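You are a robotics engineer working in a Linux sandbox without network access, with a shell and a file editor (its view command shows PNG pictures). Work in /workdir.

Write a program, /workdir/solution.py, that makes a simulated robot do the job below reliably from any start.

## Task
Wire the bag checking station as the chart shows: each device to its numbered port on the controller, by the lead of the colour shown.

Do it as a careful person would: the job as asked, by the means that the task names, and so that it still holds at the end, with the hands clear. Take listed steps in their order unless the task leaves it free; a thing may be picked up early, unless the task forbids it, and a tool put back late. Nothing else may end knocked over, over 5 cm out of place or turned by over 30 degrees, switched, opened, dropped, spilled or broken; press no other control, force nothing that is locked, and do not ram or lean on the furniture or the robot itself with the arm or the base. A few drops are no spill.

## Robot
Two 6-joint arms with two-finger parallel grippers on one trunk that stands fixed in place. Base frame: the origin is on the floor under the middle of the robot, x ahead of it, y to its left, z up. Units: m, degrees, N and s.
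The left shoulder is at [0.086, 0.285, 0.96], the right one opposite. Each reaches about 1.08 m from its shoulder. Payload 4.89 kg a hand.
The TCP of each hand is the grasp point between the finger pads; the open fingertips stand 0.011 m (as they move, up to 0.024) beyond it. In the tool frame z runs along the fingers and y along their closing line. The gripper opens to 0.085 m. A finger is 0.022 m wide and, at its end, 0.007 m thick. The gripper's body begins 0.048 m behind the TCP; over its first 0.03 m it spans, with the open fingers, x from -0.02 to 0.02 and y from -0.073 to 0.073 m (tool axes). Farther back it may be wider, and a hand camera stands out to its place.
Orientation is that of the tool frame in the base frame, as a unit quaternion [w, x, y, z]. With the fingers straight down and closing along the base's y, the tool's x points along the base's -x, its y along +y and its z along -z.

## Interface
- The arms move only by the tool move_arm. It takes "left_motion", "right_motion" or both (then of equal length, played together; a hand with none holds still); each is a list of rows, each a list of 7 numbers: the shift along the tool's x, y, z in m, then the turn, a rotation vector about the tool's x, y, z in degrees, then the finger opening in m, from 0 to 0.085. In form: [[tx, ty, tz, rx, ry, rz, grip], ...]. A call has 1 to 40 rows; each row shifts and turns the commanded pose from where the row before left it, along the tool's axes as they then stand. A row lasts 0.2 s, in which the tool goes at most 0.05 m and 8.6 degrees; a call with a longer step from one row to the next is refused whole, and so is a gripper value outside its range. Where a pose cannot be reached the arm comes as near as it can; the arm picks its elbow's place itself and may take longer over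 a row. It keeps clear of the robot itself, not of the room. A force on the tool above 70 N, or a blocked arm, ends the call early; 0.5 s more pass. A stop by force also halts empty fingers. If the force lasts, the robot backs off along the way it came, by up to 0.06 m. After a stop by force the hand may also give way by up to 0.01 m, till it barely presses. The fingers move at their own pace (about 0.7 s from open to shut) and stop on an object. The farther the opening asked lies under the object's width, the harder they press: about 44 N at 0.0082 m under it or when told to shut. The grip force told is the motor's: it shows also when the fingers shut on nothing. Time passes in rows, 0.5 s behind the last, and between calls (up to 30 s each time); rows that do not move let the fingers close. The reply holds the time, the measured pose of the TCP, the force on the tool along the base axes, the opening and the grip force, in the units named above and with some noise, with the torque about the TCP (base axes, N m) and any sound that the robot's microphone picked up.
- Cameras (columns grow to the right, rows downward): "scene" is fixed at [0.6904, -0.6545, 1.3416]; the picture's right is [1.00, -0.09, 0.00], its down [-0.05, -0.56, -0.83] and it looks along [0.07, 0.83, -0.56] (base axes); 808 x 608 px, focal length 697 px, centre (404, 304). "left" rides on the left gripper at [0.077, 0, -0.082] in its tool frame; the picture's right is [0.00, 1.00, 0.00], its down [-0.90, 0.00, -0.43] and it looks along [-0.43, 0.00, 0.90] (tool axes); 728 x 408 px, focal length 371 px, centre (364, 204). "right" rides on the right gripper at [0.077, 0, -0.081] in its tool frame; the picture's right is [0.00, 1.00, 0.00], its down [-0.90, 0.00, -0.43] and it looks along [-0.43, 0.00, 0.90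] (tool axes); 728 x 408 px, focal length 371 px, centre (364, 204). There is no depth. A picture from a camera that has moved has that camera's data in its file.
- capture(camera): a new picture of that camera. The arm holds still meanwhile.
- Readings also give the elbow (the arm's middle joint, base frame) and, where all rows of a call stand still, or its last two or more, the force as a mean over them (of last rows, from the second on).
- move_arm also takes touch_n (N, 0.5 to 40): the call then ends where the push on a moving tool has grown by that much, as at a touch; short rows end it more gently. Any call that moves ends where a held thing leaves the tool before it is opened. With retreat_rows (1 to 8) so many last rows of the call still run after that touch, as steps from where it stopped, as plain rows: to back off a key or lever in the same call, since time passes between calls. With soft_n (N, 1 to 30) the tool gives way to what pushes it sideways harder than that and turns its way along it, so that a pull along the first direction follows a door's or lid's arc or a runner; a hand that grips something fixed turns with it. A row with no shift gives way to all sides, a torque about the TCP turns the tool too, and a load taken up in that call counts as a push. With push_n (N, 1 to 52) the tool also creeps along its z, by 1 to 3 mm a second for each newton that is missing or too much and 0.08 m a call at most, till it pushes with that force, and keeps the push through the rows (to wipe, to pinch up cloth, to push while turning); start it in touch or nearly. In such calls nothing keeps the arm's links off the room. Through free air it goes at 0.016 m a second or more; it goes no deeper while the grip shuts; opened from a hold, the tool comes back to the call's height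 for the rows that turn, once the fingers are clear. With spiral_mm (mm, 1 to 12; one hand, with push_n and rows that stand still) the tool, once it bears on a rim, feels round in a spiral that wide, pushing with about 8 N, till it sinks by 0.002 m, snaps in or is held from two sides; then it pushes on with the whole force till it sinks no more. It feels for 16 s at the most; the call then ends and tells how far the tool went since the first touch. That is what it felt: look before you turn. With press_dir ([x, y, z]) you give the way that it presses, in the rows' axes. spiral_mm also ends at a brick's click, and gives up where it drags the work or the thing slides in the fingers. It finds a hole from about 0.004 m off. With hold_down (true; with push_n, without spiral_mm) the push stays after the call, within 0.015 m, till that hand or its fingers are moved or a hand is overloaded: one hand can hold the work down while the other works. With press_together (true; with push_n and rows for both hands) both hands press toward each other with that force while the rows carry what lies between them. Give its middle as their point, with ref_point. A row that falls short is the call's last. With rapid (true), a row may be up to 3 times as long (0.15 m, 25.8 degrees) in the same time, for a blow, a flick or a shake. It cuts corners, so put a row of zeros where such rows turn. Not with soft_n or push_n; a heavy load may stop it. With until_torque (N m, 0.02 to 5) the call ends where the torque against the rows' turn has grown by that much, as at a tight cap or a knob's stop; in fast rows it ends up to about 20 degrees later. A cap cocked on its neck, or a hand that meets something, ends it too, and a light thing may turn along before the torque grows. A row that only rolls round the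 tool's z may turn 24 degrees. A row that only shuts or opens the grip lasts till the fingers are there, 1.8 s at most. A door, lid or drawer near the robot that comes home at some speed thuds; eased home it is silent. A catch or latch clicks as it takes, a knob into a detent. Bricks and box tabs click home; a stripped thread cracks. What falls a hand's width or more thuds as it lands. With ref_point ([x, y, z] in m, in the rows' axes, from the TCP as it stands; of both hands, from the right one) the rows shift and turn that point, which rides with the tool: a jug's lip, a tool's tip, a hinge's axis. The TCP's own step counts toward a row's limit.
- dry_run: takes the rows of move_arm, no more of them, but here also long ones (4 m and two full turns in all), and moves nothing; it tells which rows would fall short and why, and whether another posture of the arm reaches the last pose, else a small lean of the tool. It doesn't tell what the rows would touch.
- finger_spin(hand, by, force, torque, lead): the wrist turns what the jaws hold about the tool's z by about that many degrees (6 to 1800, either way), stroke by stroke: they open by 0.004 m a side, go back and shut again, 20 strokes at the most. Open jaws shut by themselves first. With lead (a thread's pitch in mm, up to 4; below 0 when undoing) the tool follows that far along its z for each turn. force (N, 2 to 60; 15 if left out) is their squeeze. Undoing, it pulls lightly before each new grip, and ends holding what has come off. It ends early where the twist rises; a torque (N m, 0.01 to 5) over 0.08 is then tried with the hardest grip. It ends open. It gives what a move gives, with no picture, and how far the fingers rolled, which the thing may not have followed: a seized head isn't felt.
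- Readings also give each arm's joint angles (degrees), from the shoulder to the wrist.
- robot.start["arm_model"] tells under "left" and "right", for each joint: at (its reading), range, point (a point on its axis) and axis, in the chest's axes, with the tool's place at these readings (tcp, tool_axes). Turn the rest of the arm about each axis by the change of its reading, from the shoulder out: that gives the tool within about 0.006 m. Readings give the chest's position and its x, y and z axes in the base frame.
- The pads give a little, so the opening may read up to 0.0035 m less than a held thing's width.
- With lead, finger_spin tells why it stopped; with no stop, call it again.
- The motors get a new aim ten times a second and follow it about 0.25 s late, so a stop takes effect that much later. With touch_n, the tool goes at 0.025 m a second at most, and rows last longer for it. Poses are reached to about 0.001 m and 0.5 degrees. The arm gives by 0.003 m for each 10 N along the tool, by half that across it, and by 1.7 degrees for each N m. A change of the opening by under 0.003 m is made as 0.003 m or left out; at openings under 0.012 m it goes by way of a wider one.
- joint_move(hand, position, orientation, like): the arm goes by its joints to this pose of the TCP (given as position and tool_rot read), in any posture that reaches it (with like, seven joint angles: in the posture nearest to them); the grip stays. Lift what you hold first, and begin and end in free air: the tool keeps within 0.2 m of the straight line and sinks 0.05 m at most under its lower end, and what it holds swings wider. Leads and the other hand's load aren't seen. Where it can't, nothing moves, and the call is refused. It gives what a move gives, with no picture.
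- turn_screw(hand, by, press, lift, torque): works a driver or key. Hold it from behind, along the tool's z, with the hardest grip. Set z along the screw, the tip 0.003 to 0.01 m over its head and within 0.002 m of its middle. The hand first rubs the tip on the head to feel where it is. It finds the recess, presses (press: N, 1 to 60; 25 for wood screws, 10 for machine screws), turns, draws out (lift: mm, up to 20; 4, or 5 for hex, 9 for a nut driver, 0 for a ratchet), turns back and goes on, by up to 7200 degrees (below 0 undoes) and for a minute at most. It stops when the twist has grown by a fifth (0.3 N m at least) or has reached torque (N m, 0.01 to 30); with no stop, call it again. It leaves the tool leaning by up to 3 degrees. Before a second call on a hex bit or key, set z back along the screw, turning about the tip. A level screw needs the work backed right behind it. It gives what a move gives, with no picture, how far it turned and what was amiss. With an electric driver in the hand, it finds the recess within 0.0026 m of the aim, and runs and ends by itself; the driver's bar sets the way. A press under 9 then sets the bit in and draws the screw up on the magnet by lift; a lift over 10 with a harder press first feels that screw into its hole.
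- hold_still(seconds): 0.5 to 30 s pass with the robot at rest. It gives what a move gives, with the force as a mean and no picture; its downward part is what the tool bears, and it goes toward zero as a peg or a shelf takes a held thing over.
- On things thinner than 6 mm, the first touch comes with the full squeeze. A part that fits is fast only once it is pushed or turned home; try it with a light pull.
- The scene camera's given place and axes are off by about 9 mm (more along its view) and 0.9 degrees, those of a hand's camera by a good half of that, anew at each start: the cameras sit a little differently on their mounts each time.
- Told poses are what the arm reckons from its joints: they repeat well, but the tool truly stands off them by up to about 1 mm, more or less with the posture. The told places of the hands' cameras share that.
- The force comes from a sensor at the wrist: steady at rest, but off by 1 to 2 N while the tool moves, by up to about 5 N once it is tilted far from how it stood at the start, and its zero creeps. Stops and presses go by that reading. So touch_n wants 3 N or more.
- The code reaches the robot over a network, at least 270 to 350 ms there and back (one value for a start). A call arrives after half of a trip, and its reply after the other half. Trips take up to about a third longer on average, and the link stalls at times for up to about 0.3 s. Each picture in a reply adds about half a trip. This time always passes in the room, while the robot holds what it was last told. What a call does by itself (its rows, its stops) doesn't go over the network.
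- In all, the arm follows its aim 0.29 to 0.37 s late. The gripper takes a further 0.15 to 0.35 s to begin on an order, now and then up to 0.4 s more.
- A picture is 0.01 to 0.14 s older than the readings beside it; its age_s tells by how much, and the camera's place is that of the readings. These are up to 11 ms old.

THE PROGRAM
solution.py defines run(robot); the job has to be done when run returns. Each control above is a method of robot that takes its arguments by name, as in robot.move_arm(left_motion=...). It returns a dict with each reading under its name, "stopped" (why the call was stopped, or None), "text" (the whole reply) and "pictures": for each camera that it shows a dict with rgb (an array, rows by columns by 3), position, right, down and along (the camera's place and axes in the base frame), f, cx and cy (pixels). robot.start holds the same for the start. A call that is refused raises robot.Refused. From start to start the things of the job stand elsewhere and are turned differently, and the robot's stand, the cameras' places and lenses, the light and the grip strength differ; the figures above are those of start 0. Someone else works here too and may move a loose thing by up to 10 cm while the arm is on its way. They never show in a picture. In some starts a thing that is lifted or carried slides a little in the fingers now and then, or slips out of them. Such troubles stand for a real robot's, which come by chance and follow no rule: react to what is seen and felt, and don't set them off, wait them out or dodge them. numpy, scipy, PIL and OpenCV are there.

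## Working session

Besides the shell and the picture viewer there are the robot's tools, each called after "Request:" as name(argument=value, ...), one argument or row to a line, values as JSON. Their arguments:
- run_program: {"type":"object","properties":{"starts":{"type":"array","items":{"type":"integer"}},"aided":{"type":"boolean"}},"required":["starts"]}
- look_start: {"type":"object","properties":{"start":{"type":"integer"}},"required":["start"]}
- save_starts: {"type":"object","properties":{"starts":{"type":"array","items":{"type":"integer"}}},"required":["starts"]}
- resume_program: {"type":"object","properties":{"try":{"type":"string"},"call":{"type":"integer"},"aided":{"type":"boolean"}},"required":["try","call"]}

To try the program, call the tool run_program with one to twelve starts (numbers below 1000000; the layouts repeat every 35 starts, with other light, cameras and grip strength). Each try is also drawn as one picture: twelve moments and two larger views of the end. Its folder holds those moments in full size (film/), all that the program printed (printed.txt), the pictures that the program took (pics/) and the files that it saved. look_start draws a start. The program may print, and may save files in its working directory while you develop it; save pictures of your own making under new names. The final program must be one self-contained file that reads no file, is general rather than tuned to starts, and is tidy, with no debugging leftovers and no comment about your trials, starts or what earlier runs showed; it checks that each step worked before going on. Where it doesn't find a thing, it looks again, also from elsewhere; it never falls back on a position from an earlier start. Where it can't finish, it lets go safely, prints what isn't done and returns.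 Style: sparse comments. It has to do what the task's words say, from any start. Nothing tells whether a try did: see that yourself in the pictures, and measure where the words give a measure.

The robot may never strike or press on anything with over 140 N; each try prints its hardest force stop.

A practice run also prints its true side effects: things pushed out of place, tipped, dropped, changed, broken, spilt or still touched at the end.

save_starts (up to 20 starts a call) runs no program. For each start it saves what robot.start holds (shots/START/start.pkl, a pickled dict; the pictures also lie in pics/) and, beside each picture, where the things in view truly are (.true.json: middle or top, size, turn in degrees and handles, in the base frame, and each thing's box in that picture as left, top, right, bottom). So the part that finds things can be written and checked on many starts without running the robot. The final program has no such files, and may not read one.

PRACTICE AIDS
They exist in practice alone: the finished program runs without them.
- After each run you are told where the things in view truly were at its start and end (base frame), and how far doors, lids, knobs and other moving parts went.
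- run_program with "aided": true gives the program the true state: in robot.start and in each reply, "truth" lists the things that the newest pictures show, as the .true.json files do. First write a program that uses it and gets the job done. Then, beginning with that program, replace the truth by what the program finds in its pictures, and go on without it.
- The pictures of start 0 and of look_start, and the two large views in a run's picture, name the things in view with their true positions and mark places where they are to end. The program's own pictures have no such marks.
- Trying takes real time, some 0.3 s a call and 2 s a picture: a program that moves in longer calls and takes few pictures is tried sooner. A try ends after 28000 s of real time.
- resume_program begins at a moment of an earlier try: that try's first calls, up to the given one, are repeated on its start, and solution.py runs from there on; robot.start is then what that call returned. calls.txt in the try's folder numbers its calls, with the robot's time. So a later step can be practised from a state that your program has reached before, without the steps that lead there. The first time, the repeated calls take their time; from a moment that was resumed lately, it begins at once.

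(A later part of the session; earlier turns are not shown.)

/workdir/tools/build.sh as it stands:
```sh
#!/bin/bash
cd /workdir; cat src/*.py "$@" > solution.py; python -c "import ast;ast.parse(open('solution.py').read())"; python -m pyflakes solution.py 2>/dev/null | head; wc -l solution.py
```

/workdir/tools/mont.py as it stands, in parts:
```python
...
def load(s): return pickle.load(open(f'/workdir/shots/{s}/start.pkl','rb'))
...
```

```bash
cd /workdir && cat src/25_chart.py src/35_table.py
```

```text
# ---------------------------------------------------------------- the chart

def word_shapes(grey):
    """A line of dark lettering cut to its extent and brought to one size, with and without its outer strokes."""
    ink = 1 - grey / np.maximum(cv2.morphologyEx(grey, cv2.MORPH_CLOSE, np.ones((11, 11))), 1)
    height = len(ink)
    _, _, boxes, middles = cv2.connectedComponentsWithStats((ink > 0.45 * np.percentile(ink, 98)).astype(np.uint8))
    letters = [box for box, middle in zip(boxes[1:], middles[1:])
               if 0.2 * height < box[3] < 0.75 * height and abs(middle[1] - height / 2) < 0.25 * height]
    lines = []
    for box in sorted(letters, key=lambda box: box[0]):
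        if not lines or box[0] - max(b[0] + b[2] for b in lines[-1]) > 0.9 * box[3]:
            lines.append([])
        lines[-1].append(box)
    line = np.array(max(lines, key=lambda line: sum(box[4] for box in line), default=[]))
    shapes = []
    for part in (line, line[1:], line[:-1], line[1:-1]):
        if len(part):
            top, bottom = int(np.median(part[:, 1])), int(np.median(part[:, 1] + part[:, 3]))
            cut = ink[top:bottom, part[0, 0]:(part[:, 0] + part[:, 2]).max()]
            if cut.shape[1] > 5 * cut.shape[0] > 0:
                shape = cv2.GaussianBlur(cv2.resize(cut, (160, 16), interpolation=cv2.INTER_AREA), (0, 0), 1.3)
                shape -= shape.mean(1, keepdims=True)
                shapes.append(shape / (np.linalg.norm(shape) + 1e-9))
    return shapes


def likeness(firsts, seconds):
    return max((float((np.roll(a, shift, 1) * b).sum()) for a in firsts for b in seconds for shift in (-2, -1, 0, 1, 2)),
               default=0.0)


def device_label(views, front, port):
    """The lettering over a device's port, from each view that shows most of its place."""
    strip = Strip(front, port.place + 0.019 * UP, 0.07, 0.011, 0.0004)
    return [shape for view in views if strip.draw(view, view.clear()).mean() > 0.7 for shape in word_shapes(strip.draw(view))]


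def colour_bars(view, colour):
    """Both ends of each level stroke of a colour, the end on the robot's left first."""
    count, labels, boxes, _ = cv2.connectedComponentsWithStats(colour_mask(view, colour))
    bars = []
    for k in range(1, count):
        if boxes[k, 2] > 30 and boxes[k, 2] > 2.5 * boxes[k, 3]:
            cells = np.argwhere(labels == k)[:, ::-1]
            part = (cells[:, 0] - boxes[k, 0]) / boxes[k, 2]
            bars.append(np.array([cells[part > 0.86].mean(0), cells[part < 0.14].mean(0)]))
    return bars


def read_chart(view):
    """Top to bottom, each row's lead colour and the lettering of its device."""
    choices = [[]]
    for colour in HUES:
        choices = [rows + [(colour, bar)] for rows in choices for bar in colour_bars(view, colour)]
    grid = np.array([[end, row] for row in range(4) for end in range(2)], np.float32)
    best = (1.5, None, None)
    for rows in choices:
        rows.sort(key=lambda row: -view.rays(row[1][0])[1][2])
        ends = np.vstack([bar for _, bar in rows]).astype(np.float32)
        plane = cv2.findHomography(grid, ends)[0]
        if plane is not None:
            miss = np.abs(cv2.perspectiveTransform(grid[None], plane)[0] - ends).max()
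            best = min(best, (miss, rows, plane), key=lambda item: item[0])
    _, rows, plane = best
    if rows is None:
        raise Trouble("the chart's four rows were not found")
    chart = []
    for number, (colour, _) in enumerate(rows):
        cut = plane @ np.array([[2.1 / 400, 0, 1.05], [0, 0.8 / 50, number - 0.4], [0, 0, 1]])
        grey = cv2.warpPerspective(view.grey.astype(np.float32), cut, (400, 50), flags=cv2.INTER_CUBIC | cv2.WARP_INVERSE_MAP)
        chart.append((colour, word_shapes(grey)))
    return chart


# ---------------------------------------------------------------- what lies on the table

def cover(view, parts, grow=0):
    """1 on the pixels of these convex pieces."""
    mask = np.zeros(view.grey.shape, np.uint8)
    for part in parts:
        corners = np.clip(view.pixels(part), -3e3, 3e3) * 16
        cv2.fillConvexPoly(mask, cv2.convexHull(corners.astype(np.int32)), 1, shift=4)
    return cv2.dilate(mask, disc(grow))


def disc(radius):
    return cv2.getStructuringElement(cv2.MORPH_ELLIPSE, (2 * round(radius) + 1,) * 2)


def magnification(view, place):
    return view.lens[0, 0] / np.linalg.norm(place - view.pose()[0])


def evidence(view, colour):
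    """1 on the colour, 0 off it, a half where another lead or the hand may hide it."""
    if ("evidence", colour) not in view.kept:
        others = cv2.dilate(np.max([colour_mask(view, c) for c in HUES if c != colour], 0), disc(1))
        level = np.where(colour_mask(view, colour), 1.0, 0.5 * others)
        view.kept["evidence", colour] = np.where(view.clear(), level - 0.5, 0.0).astype(np.float32)
    return view.kept["evidence", colour]


def lying_scores(views, colour, shape, places, headings):
    """How well a level plug explains the colour at each place and heading, from -1 to 1."""
    model = MODELS[shape]
    x, y = model.length / 2, model.width / 2
    groups = [(0.40, [(a * x, b * y, 0, 0) for a in (-0.8, -0.4, 0, 0.4, 0.8) for b in (-0.7, 0, 0.7)]),
              (0.20, [(-x - a, 0, 0, 0) for a in (0.004, 0.008, 0.012, 0.016)]),
              (-0.15, [(x, b * y, 1, 0) for b in (-0.6, 0, 0.6)] + [(x + 0.004, 0, 1, 0)]),
              (-0.15, [(a * x, b * y, 0, b) for a in (-0.7, 0, 0.7) for b in (-1, 1)]),
              (-0.10, [(-x - a, b * y, -1, 0) for a in (0.001, 0.006) for b in (-1, 1)])]
    marks = np.array([mark for _, group in groups for mark in group])
    weights = np.concatenate([[weight / len(group)] * len(group) for weight, group in groups])
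    axes = np.array([turn("z", heading)[:, :2] for heading in headings])
    offsets, outward = (np.einsum("hij,mj->hmi", axes, marks[:, k:k + 2]) for k in (0, 2))
    total = 0
    for view in views:
        sight = places - view.pose()[0]
        lean = np.einsum("hmi,pi->phm", outward, sight / np.abs(sight[:, 2:]))
        points = places[:, None, None] + offsets + outward * (0.002 + 0.4 * model.height * np.abs(lean))[..., None]
        total = total + 2 * sample(evidence(view, colour), view.pixels(points)) @ weights
    return total / len(views)


def plug_parts(plug):
    return [plug.points(part) for part in (plug.model.body, plug.model.boot, plug.model.metal)]


def likeliest_plugs(view, colour, shape, height, front):
    """Rough poses of what looks like plugs at this height."""
    cell, corner = 0.002, front.at(-0.8, height)
    flat = view.flatten(evidence(view, colour) + 0.5, corner, front.rightward * cell, -front.inward * cell, (800, 220))
    own = view.flatten(colour_mask(view, colour), corner, front.rightward * cell, -front.inward * cell, (800, 220))
    filled = cv2.filter2D(flat, -1, disc(3) / disc(3).sum(), borderType=cv2.BORDER_CONSTANT)
    some = cv2.filter2D(own.astype(np.float32), -1, disc(3) / disc(3).sum(), borderType=cv2.BORDER_CONSTANT)
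    rows, columns = np.nonzero((filled > 0.7) & (some > 0.35) & ~cv2.erode(own, disc(11)).astype(bool))
    if not len(rows):
        return []
    places = (corner + np.outer(columns, front.rightward * cell) - np.outer(rows, front.inward * cell))[:1500]
    headings = np.arange(-180, 180, 10.0)
    scores = lying_scores([view], colour, shape, places, headings)
    found = []
    while scores.max() > 0.45 and len(found) < 6:
        k, h = np.unravel_index(np.argmax(scores), scores.shape)
        found.append(Plug(colour, shape, np.r_[places[k], headings[h], 0, 0]))
        scores[np.linalg.norm(places - places[k], axis=1) < 0.011] = -1
    return found


def shows(view, plug):
    return sample(view.clear(), view.pixels(plug.points(plug.model.body))).mean() > 0.9


def apart(first, second):
    """The least distance between the axes of two plugs' bodies."""
    axis = np.outer(np.linspace(-0.011, 0.011, 7), [1, 0, 0])
    return cKDTree(first.points(axis)).query(second.points(axis))[0].min()


def find_plugs(views, colour, shape, table, front, seated=()):
    """The loose plugs of a lead, the surest first; a seated one only counts as hiding what lies under it."""
    found = []
    hidden = {view: cover(view, [part for plug in seated for part in plug_parts(plug)], 2) for view in views}
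    for view in views:
        evidence(view, colour)[hidden[view] > 0] = 0.0
    for view in views:
        for guess in likeliest_plugs(view, colour, shape, table + MODELS[shape].height / 2, front):
            if any(np.linalg.norm(guess.place - plug.place) < 0.004 and abs(wrap(guess.heading - plug.heading)) < 20
                   and plug.fit > 0.7 for plug in found):
                continue
            if sample(hidden[view], view.pixels(guess.place[None]))[0]:
                continue
            showing = [v for v in views if shows(v, guess)]
            slack = [0.01, 0.01, 0.004 if len(showing) > 1 else 0.001, 20, 6, 6 if shape == "square" else 0.1]
            plug = fit_plug(showing, guess, slack) if showing else guess
            if plug.fit > 0.3:
                if plug.place[2] < guess.place[2] + 0.003:
                    plug = fit_plug(showing, plug, [0.01, 0.01, 0.0002, *slack[3:]], (0.002, 0.001), guess.pose)
                likeness = lying_scores(showing, colour, shape, plug.place[None], [plug.heading])[0, 0]
                plug.fit = min(plug.fit, 1.0) * likeness
                found.append(plug)
    plugs = []
    for plug in sorted(found, key=lambda plug: -plug.fit):
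        if plug.fit > 0.2 and front.gap(plug.place) > 0.004 and all(apart(plug, other) > 0.009 for other in plugs):
            plugs.append(plug)
    return plugs[:2 - len(seated)]


def look_again(view, plug, front):
    """The plug as a close view has it."""
    guesses = [plug] + [guess for guess in likeliest_plugs(view, plug.colour, plug.shape, plug.place[2], front)
                        if np.linalg.norm(guess.place - plug.place) < 0.01 and abs(wrap(guess.heading - plug.heading)) < 45]
    slack = [0.01, 0.01, 0.0007, 20, 4, 6 if plug.shape == "square" else 0.1]
    found = max((fit_plug([view], guess, slack) for guess in guesses), key=lambda found: found.fit)
    if found.fit < 0.4 or np.linalg.norm(found.place - plug.place) > 0.008:
        raise Trouble("the plug is no longer where it was")
    return found


def fit_held(view, plug, held):
    """The plug between the fingers, which may have slid or swung in them; a swing too small to be seen well is none."""
    place, axes = view.tool
    heading = heading_of(axes[:, 1]) - 90
    pitch = np.degrees(np.arctan2(axes[:, 2] @ toward(heading), -axes[2, 2])) - TILT
    best = None
    for slide, swing in ((0, 0), (0.006, 0), (-0.006, 0), (0, 20), (0, -20)):
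        middle = place + axes @ held + slide * toward(heading)
        guess = Plug(plug.colour, plug.shape, np.r_[middle, heading, pitch + swing, 0])
        found = fit_plug([view], guess, [0.003, 0.002, 0.003, 1, 6, 1], reaches=(0.004, 0.002, 0.001, 0.001))
        if best is None or found.fit > best.fit + 0.03:
            best = found
        if best.fit > 0.9:
            break
    if best.fit < 0.5:
        raise Trouble("the plug does not sit well in the fingers")
    if -4 < best.pose[4] - pitch < 6:
        best.pose[4] = pitch
        best = fit_plug([view], best, [0.003, 0.002, 0.003, 1, 0.1, 1], reaches=(0.001, 0.001))
    return best


def plug_in_port(view, seat):
    """The plug where it shows in its port, home or part way out."""
    guesses = [Plug(seat.colour, seat.shape, np.r_[seat.points([-out, 0, 0]), seat.pose[3:]]) for out in (0.0, 0.006)]
    return max((fit_plug([view], guess, [0.004, 0.002, 0.0003, 5, 2, 2]) for guess in guesses), key=lambda found: found.fit)


def cord_offset(view, colour, pinch, table):
    """The shift across the fingers that brings the cord midway between them."""
    across, steps = toward(pinch.heading + 90), np.arange(-0.008, 0.0081, 0.0005)
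    middle = pinch.point * [1, 1, 0] + (table + 0.002) * UP - 0.006 * (pinch.tilt > 0) * toward(pinch.heading)
    points = middle + np.multiply.outer(steps, across) + np.multiply.outer([-0.004, 0, 0.004], toward(pinch.heading))[:, None]
    levels = ndimage.gaussian_filter1d(sample(colour_mask(view, colour), view.pixels(points)).mean(0), 3)
    best = np.argmax(levels * (1 - 30 * np.abs(steps)))
    if levels[best] < 0.5:
        raise Trouble("the cord is no longer where it was")
    return steps[best] * across
```

```bash
cd /workdir && tools/build.sh dev/hook.py
```

```text
1882 solution.py
```

Request:
run_program(
  starts=[271,276],
)

```text
start 271: the program ran to its end; ended at 678 s after 319 calls; force stops 0; side effects: none; picture: runs/049_start271/film.png
truly, at the start (base frame, m): blue lead middle [0.665, 0.343, 0.743]; blue plug middle [0.665, 0.206, 0.747], turned -170.0 degrees; blue plug middle [0.713, 0.214, 0.747], turned -170.0 degrees; yellow lead middle [0.712, -0.125, 0.743]; yellow plug middle [0.662, 0.032, 0.747], turned 9.0 degrees; yellow plug middle [0.709, 0.04, 0.747], turned 9.0 degrees; red lead middle [0.774, 0.39, 0.743]; red plug middle [0.764, 0.225, 0.747], turned -175.0 degrees; red plug middle [0.812, 0.229, 0.747], turned -175.0 degrees; green lead middle [0.818, -0.014, 0.743]; green plug middle [0.764, 0.112, 0.747], turned 13.0 degrees; green plug middle [0.811, 0.123, 0.747], turned 13.0 degrees
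truly, at the end (base frame, m): blue lead middle [0.741, 0.26, 0.76]; blue plug middle [0.872, 0.185, 0.778], turned -90.0 degrees; blue plug middle [0.872, 0.315, 0.778], turned -90.0 degrees; yellow lead middle [0.74, -0.051, 0.754]; yellow plug middle [0.87, 0.135, 0.778], turned -90.0 degrees; yellow plug middle [0.871, -0.235, 0.778], turned -90.0 degrees; red lead middle [0.74, 0.269, 0.756]; red plug middle [0.871, 0.086, 0.778], turned -92.0 degrees; red plug middle [0.871, 0.455, 0.777], turned -89.0 degrees; green lead middle [0.757, -0.042, 0.765]; green plug middle [0.872, -0.095, 0.778], turned -90.0 degrees; green plug middle [0.872, 0.035, 0.778], turned -90.0 degrees; cracked wheel middle [0.771, -0.64, 0.824], turned -90.0 degrees
green lead: the plug does not lie flat

start 276: the program ran to its end; ended at 574 s after 262 calls; force stops 0; side effects: none; picture: runs/049_start276/film.png
truly, at the start (base frame, m): blue lead middle [0.696, 0.3, 0.743]; blue plug middle [0.681, 0.164, 0.747], turned -176.0 degrees; blue plug middle [0.729, 0.167, 0.747], turned -176.0 degrees; yellow lead middle [0.704, -0.203, 0.744]; yellow plug middle [0.67, -0.045, 0.747], turned 4.0 degrees; yellow plug middle [0.697, -0.037, 0.747], turned 8.0 degrees; red lead middle [0.855, 0.295, 0.743]; red plug middle [0.8, 0.156, 0.747], turned 144.0 degrees; red plug middle [0.839, 0.128, 0.747], turned 144.0 degrees; green lead middle [0.737, -0.094, 0.743]; green plug middle [0.766, 0.04, 0.747], turned -22.0 degrees; green plug middle [0.81, 0.02, 0.747], turned -22.0 degrees
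truly, at the end (base frame, m): blue lead middle [0.741, 0.252, 0.76]; blue plug middle [0.872, 0.185, 0.778], turned -90.0 degrees; blue plug middle [0.872, 0.315, 0.778], turned -90.0 degrees; yellow lead middle [0.739, -0.05, 0.759]; yellow plug middle [0.871, 0.135, 0.779], turned -90.0 degrees; yellow plug middle [0.871, -0.235, 0.778], turned -90.0 degrees; red lead middle [0.761, 0.273, 0.765]; red plug middle [0.871, 0.455, 0.778], turned -89.0 degrees; red plug middle [0.87, 0.085, 0.778], turned -91.0 degrees; green lead middle [0.741, -0.032, 0.758]; green plug middle [0.872, 0.035, 0.778], turned -90.0 degrees; green plug middle [0.872, -0.095, 0.778], turned -90.0 degrees; cracked wheel middle [0.771, -0.64, 0.824], turned -90.0 degrees
```

Request:
run_program(
  starts=[264,267,269,270,272,274,277,278,246,248,247,260],
)

```text
start 264: the program ran to its end; ended at 637 s after 305 calls; force stops 0; side effects: none; picture: runs/050_start264/film.png
truly, at the start (base frame, m): blue lead middle [0.829, 0.317, 0.743]; blue plug middle [0.807, 0.182, 0.747], turned -179.0 degrees; blue plug middle [0.855, 0.182, 0.747], turned -179.0 degrees; yellow lead middle [0.708, -0.06, 0.743]; yellow plug middle [0.649, 0.105, 0.747], turned 17.0 degrees; yellow plug middle [0.695, 0.091, 0.747], turned 19.0 degrees; red lead middle [0.824, 0.461, 0.744]; red plug middle [0.79, 0.309, 0.747], turned 161.0 degrees; red plug middle [0.836, 0.293, 0.747], turned 161.0 degrees; green lead middle [0.775, -0.022, 0.743]; green plug middle [0.748, 0.112, 0.747], turned 2.0 degrees; green plug middle [0.8, 0.113, 0.747], turned -1.0 degrees
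truly, at the end (base frame, m): blue lead middle [0.741, 0.302, 0.76]; blue plug middle [0.872, 0.235, 0.778], turned -90.0 degrees; yellow lead middle [0.74, -0.002, 0.757]; yellow plug middle [0.87, 0.185, 0.779], turned -90.0 degrees; red lead middle [0.762, 0.32, 0.765]; red plug middle [0.871, 0.135, 0.778], turned -90.0 degrees; green lead middle [0.742, 0.02, 0.758]; green plug middle [0.872, 0.085, 0.778], turned -90.0 degrees; green plug middle [0.872, -0.045, 0.778], turned -90.0 degrees; cracked wheel middle [0.771, -0.59, 0.824], turned -90.0 degrees
yellow lead: a move was stopped: stopped in row 8 (right hand): the force on the tool changed by as much as was asked; the commanded pose now lies on the row's line, as far along as the tool got

start 267: the program ran to its end; ended at 565 s after 252 calls; force stops 0; side effects: none; picture: runs/050_start267/film.png
truly, at the start (base frame, m): blue lead middle [0.673, 0.271, 0.743]; blue plug middle [0.655, 0.136, 0.747], turned -177.0 degrees; blue plug middle [0.703, 0.138, 0.747], turned -177.0 degrees; yellow lead middle [0.654, -0.119, 0.744]; yellow plug middle [0.633, 0.044, 0.747], turned 0.0 degrees; yellow plug middle [0.678, 0.044, 0.747], turned -5.0 degrees; red lead middle [0.857, 0.33, 0.743]; red plug middle [0.819, 0.181, 0.747], turned 157.0 degrees; red plug middle [0.863, 0.162, 0.747], turned 157.0 degrees; green lead middle [0.71, -0.115, 0.743]; green plug middle [0.768, 0.007, 0.747], turned -33.0 degrees; green plug middle [0.807, -0.017, 0.747], turned -35.0 degrees
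truly, at the end (base frame, m): blue lead middle [0.741, 0.253, 0.76]; blue plug middle [0.872, 0.185, 0.778], turned -90.0 degrees; blue plug middle [0.872, 0.315, 0.778], turned -90.0 degrees; yellow lead middle [0.739, -0.049, 0.758]; yellow plug middle [0.87, 0.135, 0.779], turned -88.0 degrees; yellow plug middle [0.871, -0.235, 0.778], turned -91.0 degrees; red lead middle [0.741, 0.264, 0.755]; red plug middle [0.87, 0.085, 0.778], turned -91.0 degrees; red plug middle [0.87, 0.455, 0.778], turned -90.0 degrees; green lead middle [0.742, -0.04, 0.758]; green plug middle [0.872, 0.035, 0.778], turned -90.0 degrees; green plug middle [0.873, -0.095, 0.778], turned -90.0 degrees

start 269: the program ran to its end; ended at 562 s after 262 calls; force stops 0; side effects: none; picture: runs/050_start269/film.png
truly, at the start (base frame, m): blue lead middle [0.635, 0.313, 0.743]; blue plug middle [0.645, 0.177, 0.747], turned -171.0 degrees; blue plug middle [0.69, 0.188, 0.747], turned -161.0 degrees; yellow lead middle [0.586, -0.078, 0.712]; yellow plug middle [0.628, 0.075, 0.747], turned 157.0 degrees; yellow plug middle [0.671, 0.05, 0.747], turned -33.0 degrees; red lead middle [0.732, 0.318, 0.743]; red plug middle [0.77, 0.158, 0.747], turned -157.0 degrees; red plug middle [0.816, 0.175, 0.747], turned -157.0 degrees; green lead middle [0.839, -0.06, 0.743]; green plug middle [0.77, 0.049, 0.747], turned 35.0 degrees; green plug middle [0.809, 0.077, 0.747], turned 35.0 degrees
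truly, at the end (base frame, m): blue lead middle [0.741, 0.254, 0.76]; blue plug middle [0.872, 0.185, 0.778], turned -90.0 degrees; blue plug middle [0.872, 0.315, 0.778], turned -90.0 degrees; yellow lead middle [0.74, -0.049, 0.757]; yellow plug middle [0.87, 0.135, 0.778], turned 62.0 degrees; yellow plug middle [0.871, -0.235, 0.778], turned -90.0 degrees; red lead middle [0.74, 0.271, 0.758]; red plug middle [0.871, 0.085, 0.779], turned -90.0 degrees; red plug middle [0.87, 0.455, 0.778], turned -90.0 degrees; green lead middle [0.757, -0.05, 0.759]; green plug middle [0.872, -0.095, 0.778], turned -90.0 degrees; green plug middle [0.872, 0.034, 0.777], turned -88.0 degrees

start 270: the program ran to its end; ended at 734 s after 335 calls; force stops 0; side effects: none; picture: runs/050_start270/film.png
truly, at the start (base frame, m): blue lead middle [0.67, 0.307, 0.743]; blue plug middle [0.684, 0.171, 0.747], turned -164.0 degrees; blue plug middle [0.731, 0.184, 0.747], turned -164.0 degrees; yellow lead middle [0.636, -0.086, 0.743]; yellow plug middle [0.649, 0.079, 0.747], turned -13.0 degrees; yellow plug middle [0.695, 0.068, 0.747], turned -13.0 degrees; red lead middle [0.847, 0.33, 0.743]; red plug middle [0.787, 0.19, 0.747], turned 145.0 degrees; red plug middle [0.827, 0.163, 0.747], turned 145.0 degrees; green lead middle [0.748, -0.067, 0.743]; green plug middle [0.773, 0.067, 0.747], turned -21.0 degrees; green plug middle [0.818, 0.05, 0.747], turned -21.0 degrees
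truly, at the end (base frame, m): blue lead middle [0.741, 0.256, 0.758]; blue plug middle [0.871, 0.185, 0.778], turned -91.0 degrees; blue plug middle [0.872, 0.315, 0.778], turned -90.0 degrees; yellow lead middle [0.739, -0.051, 0.76]; yellow plug middle [0.87, 0.135, 0.779], turned -89.0 degrees; yellow plug middle [0.87, -0.235, 0.779], turned -90.0 degrees; red lead middle [0.746, 0.262, 0.756]; red plug middle [0.871, 0.085, 0.778], turned -90.0 degrees; red plug middle [0.871, 0.455, 0.778], turned -90.0 degrees; green lead middle [0.742, -0.031, 0.758]; green plug middle [0.872, 0.035, 0.778], turned -90.0 degrees; green plug middle [0.872, -0.095, 0.778], turned -90.0 degrees
blue lead: a move was stopped: stopped in row 10 (left hand): the force on the tool changed by as much as was asked; the commanded pose now lies on the row's line, as far along as the tool got
blue lead: a move was stopped: stopped in row 8 (left hand): the force on the tool changed by as much as was asked; the commanded pose now lies on the row's line, as far along as the tool got

start 272: the program ran to its end; ended at 708 s after 329 calls; force stops 0; side effects: none; picture: runs/050_start272/film.png
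truly, at the start (base frame, m): blue lead middle [0.716, 0.302, 0.743]; blue plug middle [0.67, 0.173, 0.747], turned 170.0 degrees; blue plug middle [0.717, 0.165, 0.747], turned 170.0 degrees; yellow lead middle [0.608, -0.147, 0.738]; yellow plug middle [0.645, 0.015, 0.747], turned -23.0 degrees; yellow plug middle [0.689, -0.004, 0.747], turned -23.0 degrees; red lead middle [0.815, 0.342, 0.743]; red plug middle [0.817, 0.177, 0.747], turned -171.0 degrees; red plug middle [0.864, 0.185, 0.747], turned -171.0 degrees; green lead middle [0.849, -0.02, 0.743]; green plug middle [0.811, 0.11, 0.747], turned 10.0 degrees; green plug middle [0.859, 0.118, 0.747], turned 10.0 degrees
truly, at the end (base frame, m): blue lead middle [0.741, 0.254, 0.76]; blue plug middle [0.872, 0.185, 0.778], turned -90.0 degrees; blue plug middle [0.872, 0.315, 0.778], turned -90.0 degrees; yellow lead middle [0.741, -0.048, 0.754]; yellow plug middle [0.871, 0.135, 0.778], turned -89.0 degrees; yellow plug middle [0.87, -0.235, 0.777], turned -95.0 degrees; red lead middle [0.739, 0.27, 0.754]; red plug middle [0.871, 0.085, 0.778], turned -91.0 degrees; red plug middle [0.871, 0.455, 0.778], turned -90.0 degrees; green lead middle [0.745, -0.051, 0.758]; green plug middle [0.872, 0.035, 0.778], turned -89.0 degrees; green plug middle [0.872, -0.095, 0.778], turned -90.0 degrees
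yellow lead: the arm has no room for its way

start 274: the program ran to its end; ended at 1317 s after 615 calls; force stops 0; side effects: none; picture: runs/050_start274/film.png
truly, at the start (base frame, m): blue lead middle [0.746, 0.319, 0.743]; blue plug middle [0.67, 0.205, 0.747], turned 156.0 degrees; blue plug middle [0.714, 0.186, 0.747], turned 156.0 degrees; yellow lead middle [0.752, -0.107, 0.743]; yellow plug middle [0.675, 0.044, 0.747], turned 26.0 degrees; yellow plug middle [0.719, 0.047, 0.747], turned 13.0 degrees; red lead middle [0.84, 0.395, 0.744]; red plug middle [0.821, 0.238, 0.747], turned 171.0 degrees; red plug middle [0.868, 0.231, 0.747], turned 171.0 degrees; green lead middle [0.807, -0.147, 0.744]; green plug middle [0.792, -0.015, 0.747], turned -7.0 degrees; green plug middle [0.829, -0.01, 0.747], turned 2.0 degrees
truly, at the end (base frame, m): blue lead middle [0.743, 0.247, 0.755]; blue plug middle [0.872, 0.185, 0.778], turned -90.0 degrees; blue plug middle [0.872, 0.315, 0.777], turned -89.0 degrees; yellow lead middle [0.767, -0.028, 0.767]; yellow plug middle [0.87, 0.135, 0.778], turned -89.0 degrees; yellow plug middle [0.869, -0.234, 0.778], turned -93.0 degrees; red lead middle [0.735, 0.267, 0.758]; red plug middle [0.87, 0.086, 0.778], turned -92.0 degrees; red plug middle [0.87, 0.455, 0.778], turned -89.0 degrees; green lead middle [0.761, -0.037, 0.756]; green plug middle [0.872, 0.035, 0.778], turned -88.0 degrees; green plug middle [0.871, -0.095, 0.778], turned -88.0 degrees
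red lead: the fingers did not get the plug
green lead: there is no room to take the plug
green lead: there is no room to take the plug
green lead: the fingers came down on something
green lead: the fingers came down on something
green lead: a move was stopped: stopped in row 10 (right hand): the force on the tool changed by as much as was asked; the commanded pose now lies on the row's line, as far along as the tool got
green lead: a move was stopped: stopped in row 10 (right hand): the force on the tool changed by as much as was asked; the commanded pose now lies on the row's line, as far along as the tool got
green lead: the fingers came down on something
green lead: the plug does not lie flat

start 277: the program ran to its end; ended at 1091 s after 508 calls; force stops 1, the hardest at 70 N; side effects: none; picture: runs/050_start277/film.png
truly, at the start (base frame, m): blue lead middle [0.755, 0.34, 0.743]; blue plug middle [0.719, 0.208, 0.747], turned 175.0 degrees; blue plug middle [0.767, 0.203, 0.747], turned 175.0 degrees; yellow lead middle [0.714, -0.049, 0.743]; yellow plug middle [0.644, 0.101, 0.747], turned 17.0 degrees; yellow plug middle [0.69, 0.115, 0.747], turned 17.0 degrees; red lead middle [0.91, 0.344, 0.813]; red plug middle [0.816, 0.266, 0.748], turned 146.0 degrees; red plug middle [0.857, 0.237, 0.747], turned 145.0 degrees; green lead middle [0.849, -0.104, 0.743]; green plug middle [0.805, 0.022, 0.747], turned 16.0 degrees; green plug middle [0.851, 0.035, 0.747], turned 16.0 degrees
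truly, at the end (base frame, m): blue lead middle [0.807, 0.33, 0.76]; blue plug middle [0.872, 0.235, 0.779], turned -90.0 degrees; blue plug middle [0.872, 0.365, 0.778], turned -90.0 degrees; yellow lead middle [0.739, -0.001, 0.757]; yellow plug middle [0.871, 0.185, 0.778], turned -89.0 degrees; yellow plug middle [0.87, -0.185, 0.778], turned -91.0 degrees; red lead middle [0.814, 0.32, 0.765]; red plug middle [0.87, 0.135, 0.777], turned -91.0 degrees; red plug middle [0.87, 0.504, 0.778], turned -87.0 degrees; green lead middle [0.742, 0.028, 0.761]; green plug middle [0.873, 0.085, 0.778], turned -90.0 degrees; green plug middle [0.872, -0.045, 0.778], turned -90.0 degrees; cracked wheel middle [0.771, -0.59, 0.824], turned -90.0 degrees
red lead: the fingers came down on something
red lead: the fingers came down on something
blue lead: a move was stopped: stopped in row 6 (left hand): the force on the tool changed by as much as was asked; the commanded pose now lies on the row's line, as far along as the tool got
blue lead: there is no room to take the plug
blue lead: there is no room to take the plug

start 278: the program ran to its end; ended at 637 s after 300 calls; force stops 0; side effects: none; picture: runs/050_start278/film.png
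truly, at the start (base frame, m): blue lead middle [0.736, 0.297, 0.743]; blue plug middle [0.702, 0.164, 0.747], turned 176.0 degrees; blue plug middle [0.75, 0.161, 0.747], turned 176.0 degrees; yellow lead middle [0.645, -0.075, 0.743]; yellow plug middle [0.673, 0.087, 0.747], turned -18.0 degrees; yellow plug middle [0.719, 0.072, 0.747], turned -18.0 degrees; red lead middle [0.816, 0.401, 0.743]; red plug middle [0.817, 0.236, 0.747], turned -171.0 degrees; red plug middle [0.864, 0.243, 0.747], turned -171.0 degrees; green lead middle [0.758, 0.031, 0.743]; green plug middle [0.81, 0.157, 0.747], turned -32.0 degrees; green plug middle [0.85, 0.132, 0.747], turned -32.0 degrees
truly, at the end (base frame, m): blue lead middle [0.742, 0.263, 0.759]; blue plug middle [0.872, 0.185, 0.778], turned -90.0 degrees; blue plug middle [0.872, 0.315, 0.778], turned -90.0 degrees; yellow lead middle [0.742, -0.053, 0.759]; yellow plug middle [0.871, 0.135, 0.778], turned -90.0 degrees; yellow plug middle [0.871, -0.235, 0.778], turned 89.0 degrees; red lead middle [0.74, 0.267, 0.758]; red plug middle [0.87, 0.085, 0.778], turned -91.0 degrees; red plug middle [0.871, 0.455, 0.778], turned -89.0 degrees; green lead middle [0.742, -0.031, 0.756]; green plug middle [0.872, 0.035, 0.777], turned -90.0 degrees; green plug middle [0.872, -0.095, 0.778], turned -90.0 degrees

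start 246: the program ran to its end; ended at 565 s after 261 calls; force stops 0; side effects: none; picture: runs/050_start246/film.png
truly, at the start (base frame, m): blue lead middle [0.627, 0.333, 0.743]; blue plug middle [0.634, 0.196, 0.747], turned -167.0 degrees; blue plug middle [0.681, 0.207, 0.747], turned -167.0 degrees; yellow lead middle [0.671, -0.067, 0.743]; yellow plug middle [0.662, 0.098, 0.747], turned -5.0 degrees; yellow plug middle [0.709, 0.094, 0.747], turned -5.0 degrees; red lead middle [0.717, 0.294, 0.743]; red plug middle [0.758, 0.134, 0.747], turned -157.0 degrees; red plug middle [0.803, 0.153, 0.747], turned -157.0 degrees; green lead middle [0.849, -0.069, 0.743]; green plug middle [0.806, 0.057, 0.747], turned 16.0 degrees; green plug middle [0.852, 0.07, 0.747], turned 16.0 degrees
truly, at the end (base frame, m): blue lead middle [0.742, 0.26, 0.76]; blue plug middle [0.872, 0.185, 0.778], turned -90.0 degrees; blue plug middle [0.872, 0.315, 0.778], turned -90.0 degrees; yellow lead middle [0.739, -0.051, 0.759]; yellow plug middle [0.87, 0.135, 0.779], turned -89.0 degrees; yellow plug middle [0.87, -0.235, 0.779], turned -90.0 degrees; red lead middle [0.74, 0.269, 0.756]; red plug middle [0.87, 0.085, 0.778], turned -91.0 degrees; red plug middle [0.871, 0.455, 0.778], turned -89.0 degrees; green lead middle [0.741, -0.027, 0.758]; green plug middle [0.871, 0.034, 0.778], turned -87.0 degrees; green plug middle [0.872, -0.095, 0.778], turned -90.0 degrees

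start 248: the program ran to its end; ended at 530 s after 261 calls; force stops 0; side effects: none; picture: runs/050_start248/film.png
truly, at the start (base frame, m): blue lead middle [0.614, 0.34, 0.743]; blue plug middle [0.634, 0.204, 0.747], turned -161.0 degrees; blue plug middle [0.68, 0.22, 0.747], turned -161.0 degrees; yellow lead middle [0.685, -0.136, 0.743]; yellow plug middle [0.662, 0.028, 0.747], turned -1.0 degrees; yellow plug middle [0.71, 0.027, 0.747], turned -1.0 degrees; red lead middle [0.729, 0.386, 0.743]; red plug middle [0.804, 0.239, 0.747], turned -145.0 degrees; red plug middle [0.843, 0.267, 0.747], turned -145.0 degrees; green lead middle [0.857, 0.008, 0.743]; green plug middle [0.812, 0.123, 0.747], turned 30.0 degrees; green plug middle [0.854, 0.148, 0.747], turned 30.0 degrees
truly, at the end (base frame, m): blue lead middle [0.741, 0.301, 0.76]; blue plug middle [0.872, 0.235, 0.778], turned -90.0 degrees; blue plug middle [0.872, 0.365, 0.778], turned -90.0 degrees; yellow lead middle [0.74, 0.001, 0.754]; yellow plug middle [0.87, 0.185, 0.779], turned -90.0 degrees; yellow plug middle [0.871, -0.184, 0.778], turned -92.0 degrees; red lead middle [0.765, 0.319, 0.763]; red plug middle [0.871, 0.505, 0.778], turned -89.0 degrees; red plug middle [0.871, 0.135, 0.778], turned -90.0 degrees; green lead middle [0.826, -0.071, 0.778]; green plug middle [0.872, 0.084, 0.778], turned -88.0 degrees; green plug middle [0.871, -0.048, 0.778], turned -82.0 degrees; cracked wheel middle [0.771, -0.59, 0.824], turned -90.0 degrees

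start 247: the program ran to its end; ended at 761 s after 351 calls; force stops 0; side effects: none; picture: runs/050_start247/film.png
truly, at the start (base frame, m): blue lead middle [0.605, 0.404, 0.741]; blue plug middle [0.658, 0.278, 0.747], turned -147.0 degrees; blue plug middle [0.698, 0.304, 0.747], turned -147.0 degrees; yellow lead middle [0.772, -0.052, 0.744]; yellow plug middle [0.672, 0.079, 0.747], turned 21.0 degrees; yellow plug middle [0.715, 0.102, 0.747], turned 25.0 degrees; red lead middle [0.824, 0.344, 0.743]; red plug middle [0.795, 0.182, 0.747], turned 178.0 degrees; red plug middle [0.843, 0.18, 0.747], turned 178.0 degrees; green lead middle [0.749, -0.097, 0.744]; green plug middle [0.782, 0.031, 0.747], turned -25.0 degrees; green plug middle [0.84, 0.012, 0.747], turned -36.0 degrees
truly, at the end (base frame, m): blue lead middle [0.741, 0.308, 0.759]; blue plug middle [0.871, 0.235, 0.778], turned -90.0 degrees; blue plug middle [0.872, 0.365, 0.778], turned -90.0 degrees; yellow lead middle [0.782, 0.009, 0.776]; yellow plug middle [0.87, 0.184, 0.778], turned -88.0 degrees; yellow plug middle [0.871, -0.185, 0.778], turned -90.0 degrees; red lead middle [0.74, 0.319, 0.755]; red plug middle [0.871, 0.135, 0.778], turned -90.0 degrees; red plug middle [0.871, 0.505, 0.778], turned -90.0 degrees; green lead middle [0.749, -0.003, 0.759]; green plug middle [0.872, 0.084, 0.778], turned -87.0 degrees; green plug middle [0.872, -0.045, 0.778], turned -90.0 degrees; cracked wheel middle [0.771, -0.59, 0.824], turned -90.0 degrees
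green lead: there is no room to take the plug
green lead: there is no room to take the plug

start 260: the program ran to its end; ended at 697 s after 341 calls; force stops 0; side effects: none; picture: runs/050_start260/film.png
truly, at the start (base frame, m): blue lead middle [0.708, 0.307, 0.745]; blue plug middle [0.664, 0.188, 0.747], turned 179.0 degrees; blue plug middle [0.711, 0.161, 0.747], turned 176.0 degrees; yellow lead middle [0.753, -0.165, 0.743]; yellow plug middle [0.677, -0.018, 0.747], turned 18.0 degrees; yellow plug middle [0.72, -0.003, 0.747], turned 19.0 degrees; red lead middle [0.726, 0.376, 0.743]; red plug middle [0.792, 0.221, 0.747], turned -150.0 degrees; red plug middle [0.807, 0.24, 0.747], turned -159.0 degrees; green lead middle [0.768, -0.014, 0.744]; green plug middle [0.811, 0.122, 0.747], turned -27.0 degrees; green plug middle [0.85, 0.087, 0.747], turned -24.0 degrees
truly, at the end (base frame, m): blue lead middle [0.758, 0.271, 0.756]; blue plug middle [0.872, 0.185, 0.778], turned -90.0 degrees; blue plug middle [0.872, 0.315, 0.778], turned -89.0 degrees; yellow lead middle [0.741, -0.044, 0.756]; yellow plug middle [0.871, 0.135, 0.778], turned -90.0 degrees; yellow plug middle [0.87, -0.235, 0.779], turned -90.0 degrees; red lead middle [0.778, 0.281, 0.76]; red plug middle [0.87, 0.086, 0.778], turned -92.0 degrees; red plug middle [0.87, 0.455, 0.778], turned -90.0 degrees; green lead middle [0.744, -0.042, 0.757]; green plug middle [0.872, 0.035, 0.778], turned -90.0 degrees; green plug middle [0.872, -0.095, 0.778], turned -90.0 degrees; cracked wheel middle [0.771, -0.64, 0.824], turned -90.0 degrees
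```

```bash
cd /workdir && for s in 264 248 277 274; do echo == $s; grep "stands_out" runs/050_start$s/trace.txt | cut -c1-130; done; ls runs/050_start248/film; grep -n -i "70 N\|above 70\|force" runs/050_start277/calls.txt | head; python - <<'E'
import pickle
L=pickle.load(open('/workdir/runs/050_start277/log.pkl','rb'))
for i,(n,kw,r) in enumerate(L):
    s=r.get('stopped')
    if s and 'as much as was asked' not in s: print(i,n,{k:v for k,v in kw.items() if 'motion' not in k},s,r['left_position'],r['left_wrist_force'])
E
```

```text
== 264
283   stands_out left r(0.8721,0.5044,0.7767 h-0 p0 r0 f0.00) -> 0.0001 
285   stands_out left b(0.8720,0.3644,0.7768 h-0 p0 r0 f0.00) -> 0.0003 
288   stands_out left b(0.8719,0.2342,0.7769 h-0 p0 r0 f0.00) -> -0.0001 
290   stands_out left y(0.8718,0.1841,0.7769 h-0 p0 r0 f0.00) -> -0.0003 
293   stands_out left r(0.8718,0.1343,0.7767 h-0 p0 r0 f0.00) -> -0.0005 
297   stands_out right g(0.8694,0.0862,0.7768 h0 p0 r0 f0.00) -> -0.0003 
300   stands_out right g(0.8694,-0.0438,0.7766 h0 p0 r0 f0.00) -> -0.0002 
302   stands_out right y(0.8694,-0.1838,0.7767 h0 p0 r0 f0.00) -> 0.0002 
== 248
236   stands_out left r(0.8710,0.5062,0.7768 h0 p0 r0 f0.00) -> 0.0000 
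239   stands_out left b(0.8711,0.3664,0.7770 h0 p0 r0 f0.00) -> 0.0008 
242   stands_out left b(0.8712,0.2363,0.7767 h0 p0 r0 f0.00) -> -0.0002 
245   stands_out left y(0.8713,0.1863,0.7768 h0 p0 r0 f0.00) -> -0.0004 
248   stands_out left r(0.8713,0.1365,0.7771 h0 p0 r0 f0.00) -> 0.0002 
252   stands_out right g(0.8712,0.0840,0.7778 h-0 p0 r0 f0.00) -> 0.0003 
255   stands_out right g(0.8711,-0.0458,0.7779 h-0 p0 r0 f0.00) -> 0.0010 
258   stands_out right y(0.8711,-0.1860,0.7776 h-0 p0 r0 f0.00) -> -0.0001 
== 277
392   stands_out left r(0.8706,0.5055,0.7768 h0 p0 r0 f0.00) -> 0.0005 
394   stands_out left b(0.8708,0.3654,0.7766 h0 p0 r0 f0.00) -> -0.0006 
397   stands_out left y(0.8711,0.1855,0.7768 h0 p0 r0 f0.00) -> -0.0002 
400   stands_out left r(0.8712,0.1355,0.7767 h0 p0 r0 f0.00) -> 0.0024 
427   stands_out left r(0.8712,0.1355,0.7767 h0 p0 r0 f0.00) -> 0.0029 
453   stands_out left r(0.8712,0.1355,0.7767 h0 p0 r0 f0.00) -> 0.0008 
456   stands_out right g(0.8712,0.0843,0.7769 h-0 p0 r0 f0.00) -> -0.0006 
459   stands_out right g(0.8710,-0.0455,0.7770 h-0 p0 r0 f0.00) -> -0.0004 
461   stands_out right y(0.8709,-0.1856,0.7772 h-0 p0 r0 f0.00) -> 0.0008 
485   stands_out left r(0.8706,0.5055,0.7768 h0 p0 r0 f0.00) -> 0.0007 
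488   stands_out left b(0.8708,0.3654,0.7766 h0 p0 r0 f0.00) -> -0.0004 
491   stands_out left b(0.8710,0.2354,0.7765 h0 p0 r0 f0.00) -> -0.0007 
494   stands_out left y(0.8711,0.1855,0.7768 h0 p0 r0 f0.00) -> -0.0002 
497   stands_out left r(0.8712,0.1355,0.7767 h0 p0 r0 f0.00) -> 0.0006 
501   stands_out right g(0.8712,0.0843,0.7769 h-0 p0 r0 f0.00) -> -0.0006 
504   stands_out right g(0.8710,-0.0455,0.7770 h-0 p0 r0 f0.00) -> -0.0002 
506   stands_out right y(0.8709,-0.1856,0.7772 h-0 p0 r0 f0.00) -> 0.0007 
== 274
340   stands_out left r(0.8720,0.4552,0.7766 h-0 p0 r0 f0.00) -> 0.0003 
342   stands_out left b(0.8718,0.3154,0.7766 h-0 p0 r0 f0.00) -> 0.0002 
345   stands_out left b(0.8715,0.1855,0.7771 h-0 p0 r0 f0.00) -> -0.0000 
347   stands_out left y(0.8714,0.1351,0.7773 h-0 p0 r0 f0.00) -> -0.0001 
349   stands_out left r(0.8714,0.0852,0.7770 h-0 p0 r0 f0.00) -> -0.0003 
353   stands_out right g(0.8696,-0.0954,0.7773 h0 p0 r0 f0.00) -> -0.0002 
355   stands_out right y(0.8697,-0.2353,0.7770 h0 p0 r0 f0.00) -> 0.0004 
404   stands_out left r(0.8720,0.4552,0.7766 h-0 p0 r0 f0.00) -> 0.0007 
407   stands_out left b(0.8718,0.3154,0.7766 h-0 p0 r0 f0.00) -> 0.0004 
409   stands_out left b(0.8715,0.1855,0.7771 h-0 p0 r0 f0.00) -> -0.0003 
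412   stands_out left y(0.8714,0.1351,0.7773 h-0 p0 r0 f0.00) -> 0.0002 
414   stands_out left r(0.8714,0.0852,0.7770 h-0 p0 r0 f0.00) -> -0.0002 
423   stands_out right g(0.8696,-0.0954,0.7773 h0 p0 r0 f0.00) -> None 
425   stands_out right y(0.8697,-0.2353,0.7770 h0 p0 r0 f0.00) -> 0.0006 
544   stands_out left r(0.8720,0.4552,0.7766 h-0 p0 r0 f0.00) -> 0.0002 
547   stands_out left b(0.8718,0.3154,0.7766 h-0 p0 r0 f0.00) -> 0.0003 
550   stands_out left b(0.8715,0.1855,0.7771 h-0 p0 r0 f0.00) -> -0.0000 
553   stands_out left y(0.8714,0.1351,0.7773 h-0 p0 r0 f0.00) -> 0.0003 
555   stands_out left r(0.8714,0.0852,0.7770 h-0 p0 r0 f0.00) -> -0.0001 
558   stands_out right g(0.8694,0.0344,0.7772 h0 p0 r0 f0.00) -> -0.0005 
565   stands_out right g(0.8696,-0.0954,0.7773 h0 p0 r0 f0.00) -> None 
567   stands_out right y(0.8697,-0.2353,0.7770 h0 p0 r0 f0.00) -> 0.0011 
594   stands_out left r(0.8720,0.4552,0.7766 h-0 p0 r0 f0.00) -> 0.0004 
596   stands_out left b(0.8718,0.3154,0.7766 h-0 p0 r0 f0.00) -> 0.0003 
599   stands_out left b(0.8715,0.1855,0.7771 h-0 p0 r0 f0.00) -> -0.0004 
601   stands_out left y(0.8714,0.1351,0.7773 h-0 p0 r0 f0.00) -> 0.0002 
603   stands_out left r(0.8714,0.0852,0.7770 h-0 p0 r0 f0.00) -> -0.0000 
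607   stands_out right g(0.8694,0.0344,0.7772 h0 p0 r0 f0.00) -> -0.0003 
609   stands_out right g(0.8696,-0.0956,0.7774 h0 p0 r0 f0.00) -> 0.0012 
612   stands_out right y(0.8697,-0.2353,0.7770 h0 p0 r0 f0.00) -> 0.0010 
00_0s.png
01_25s.png
02_41s.png
03_71s.png
04_115s.png
05_141s.png
06_182s.png
07_231s.png
08_298s.png
09_372s.png
10_438s.png
11_530s.png
128 move_arm {'push_n': 10, 'spiral_mm': 4, 'press_dir': [-0.9401487820090656, -0.0021299119778916656, 0.3407575841589396]} stopped in row 3 (left hand): it sank and bears again, or is held from two sides; the commanded pose is now the measured one [0.8616, 0.5062, 0.7983] [-1.5, 0.6, 0.2]
409 move_arm {'touch_n': 36} stopped in row 2 (left hand): the force on the tool passed its limit at 70 N (the readings are from after the stop); the commanded pose is now the measured one [0.8279, 0.1351, 0.7896] [12.1, 2.4, 1.8]
```

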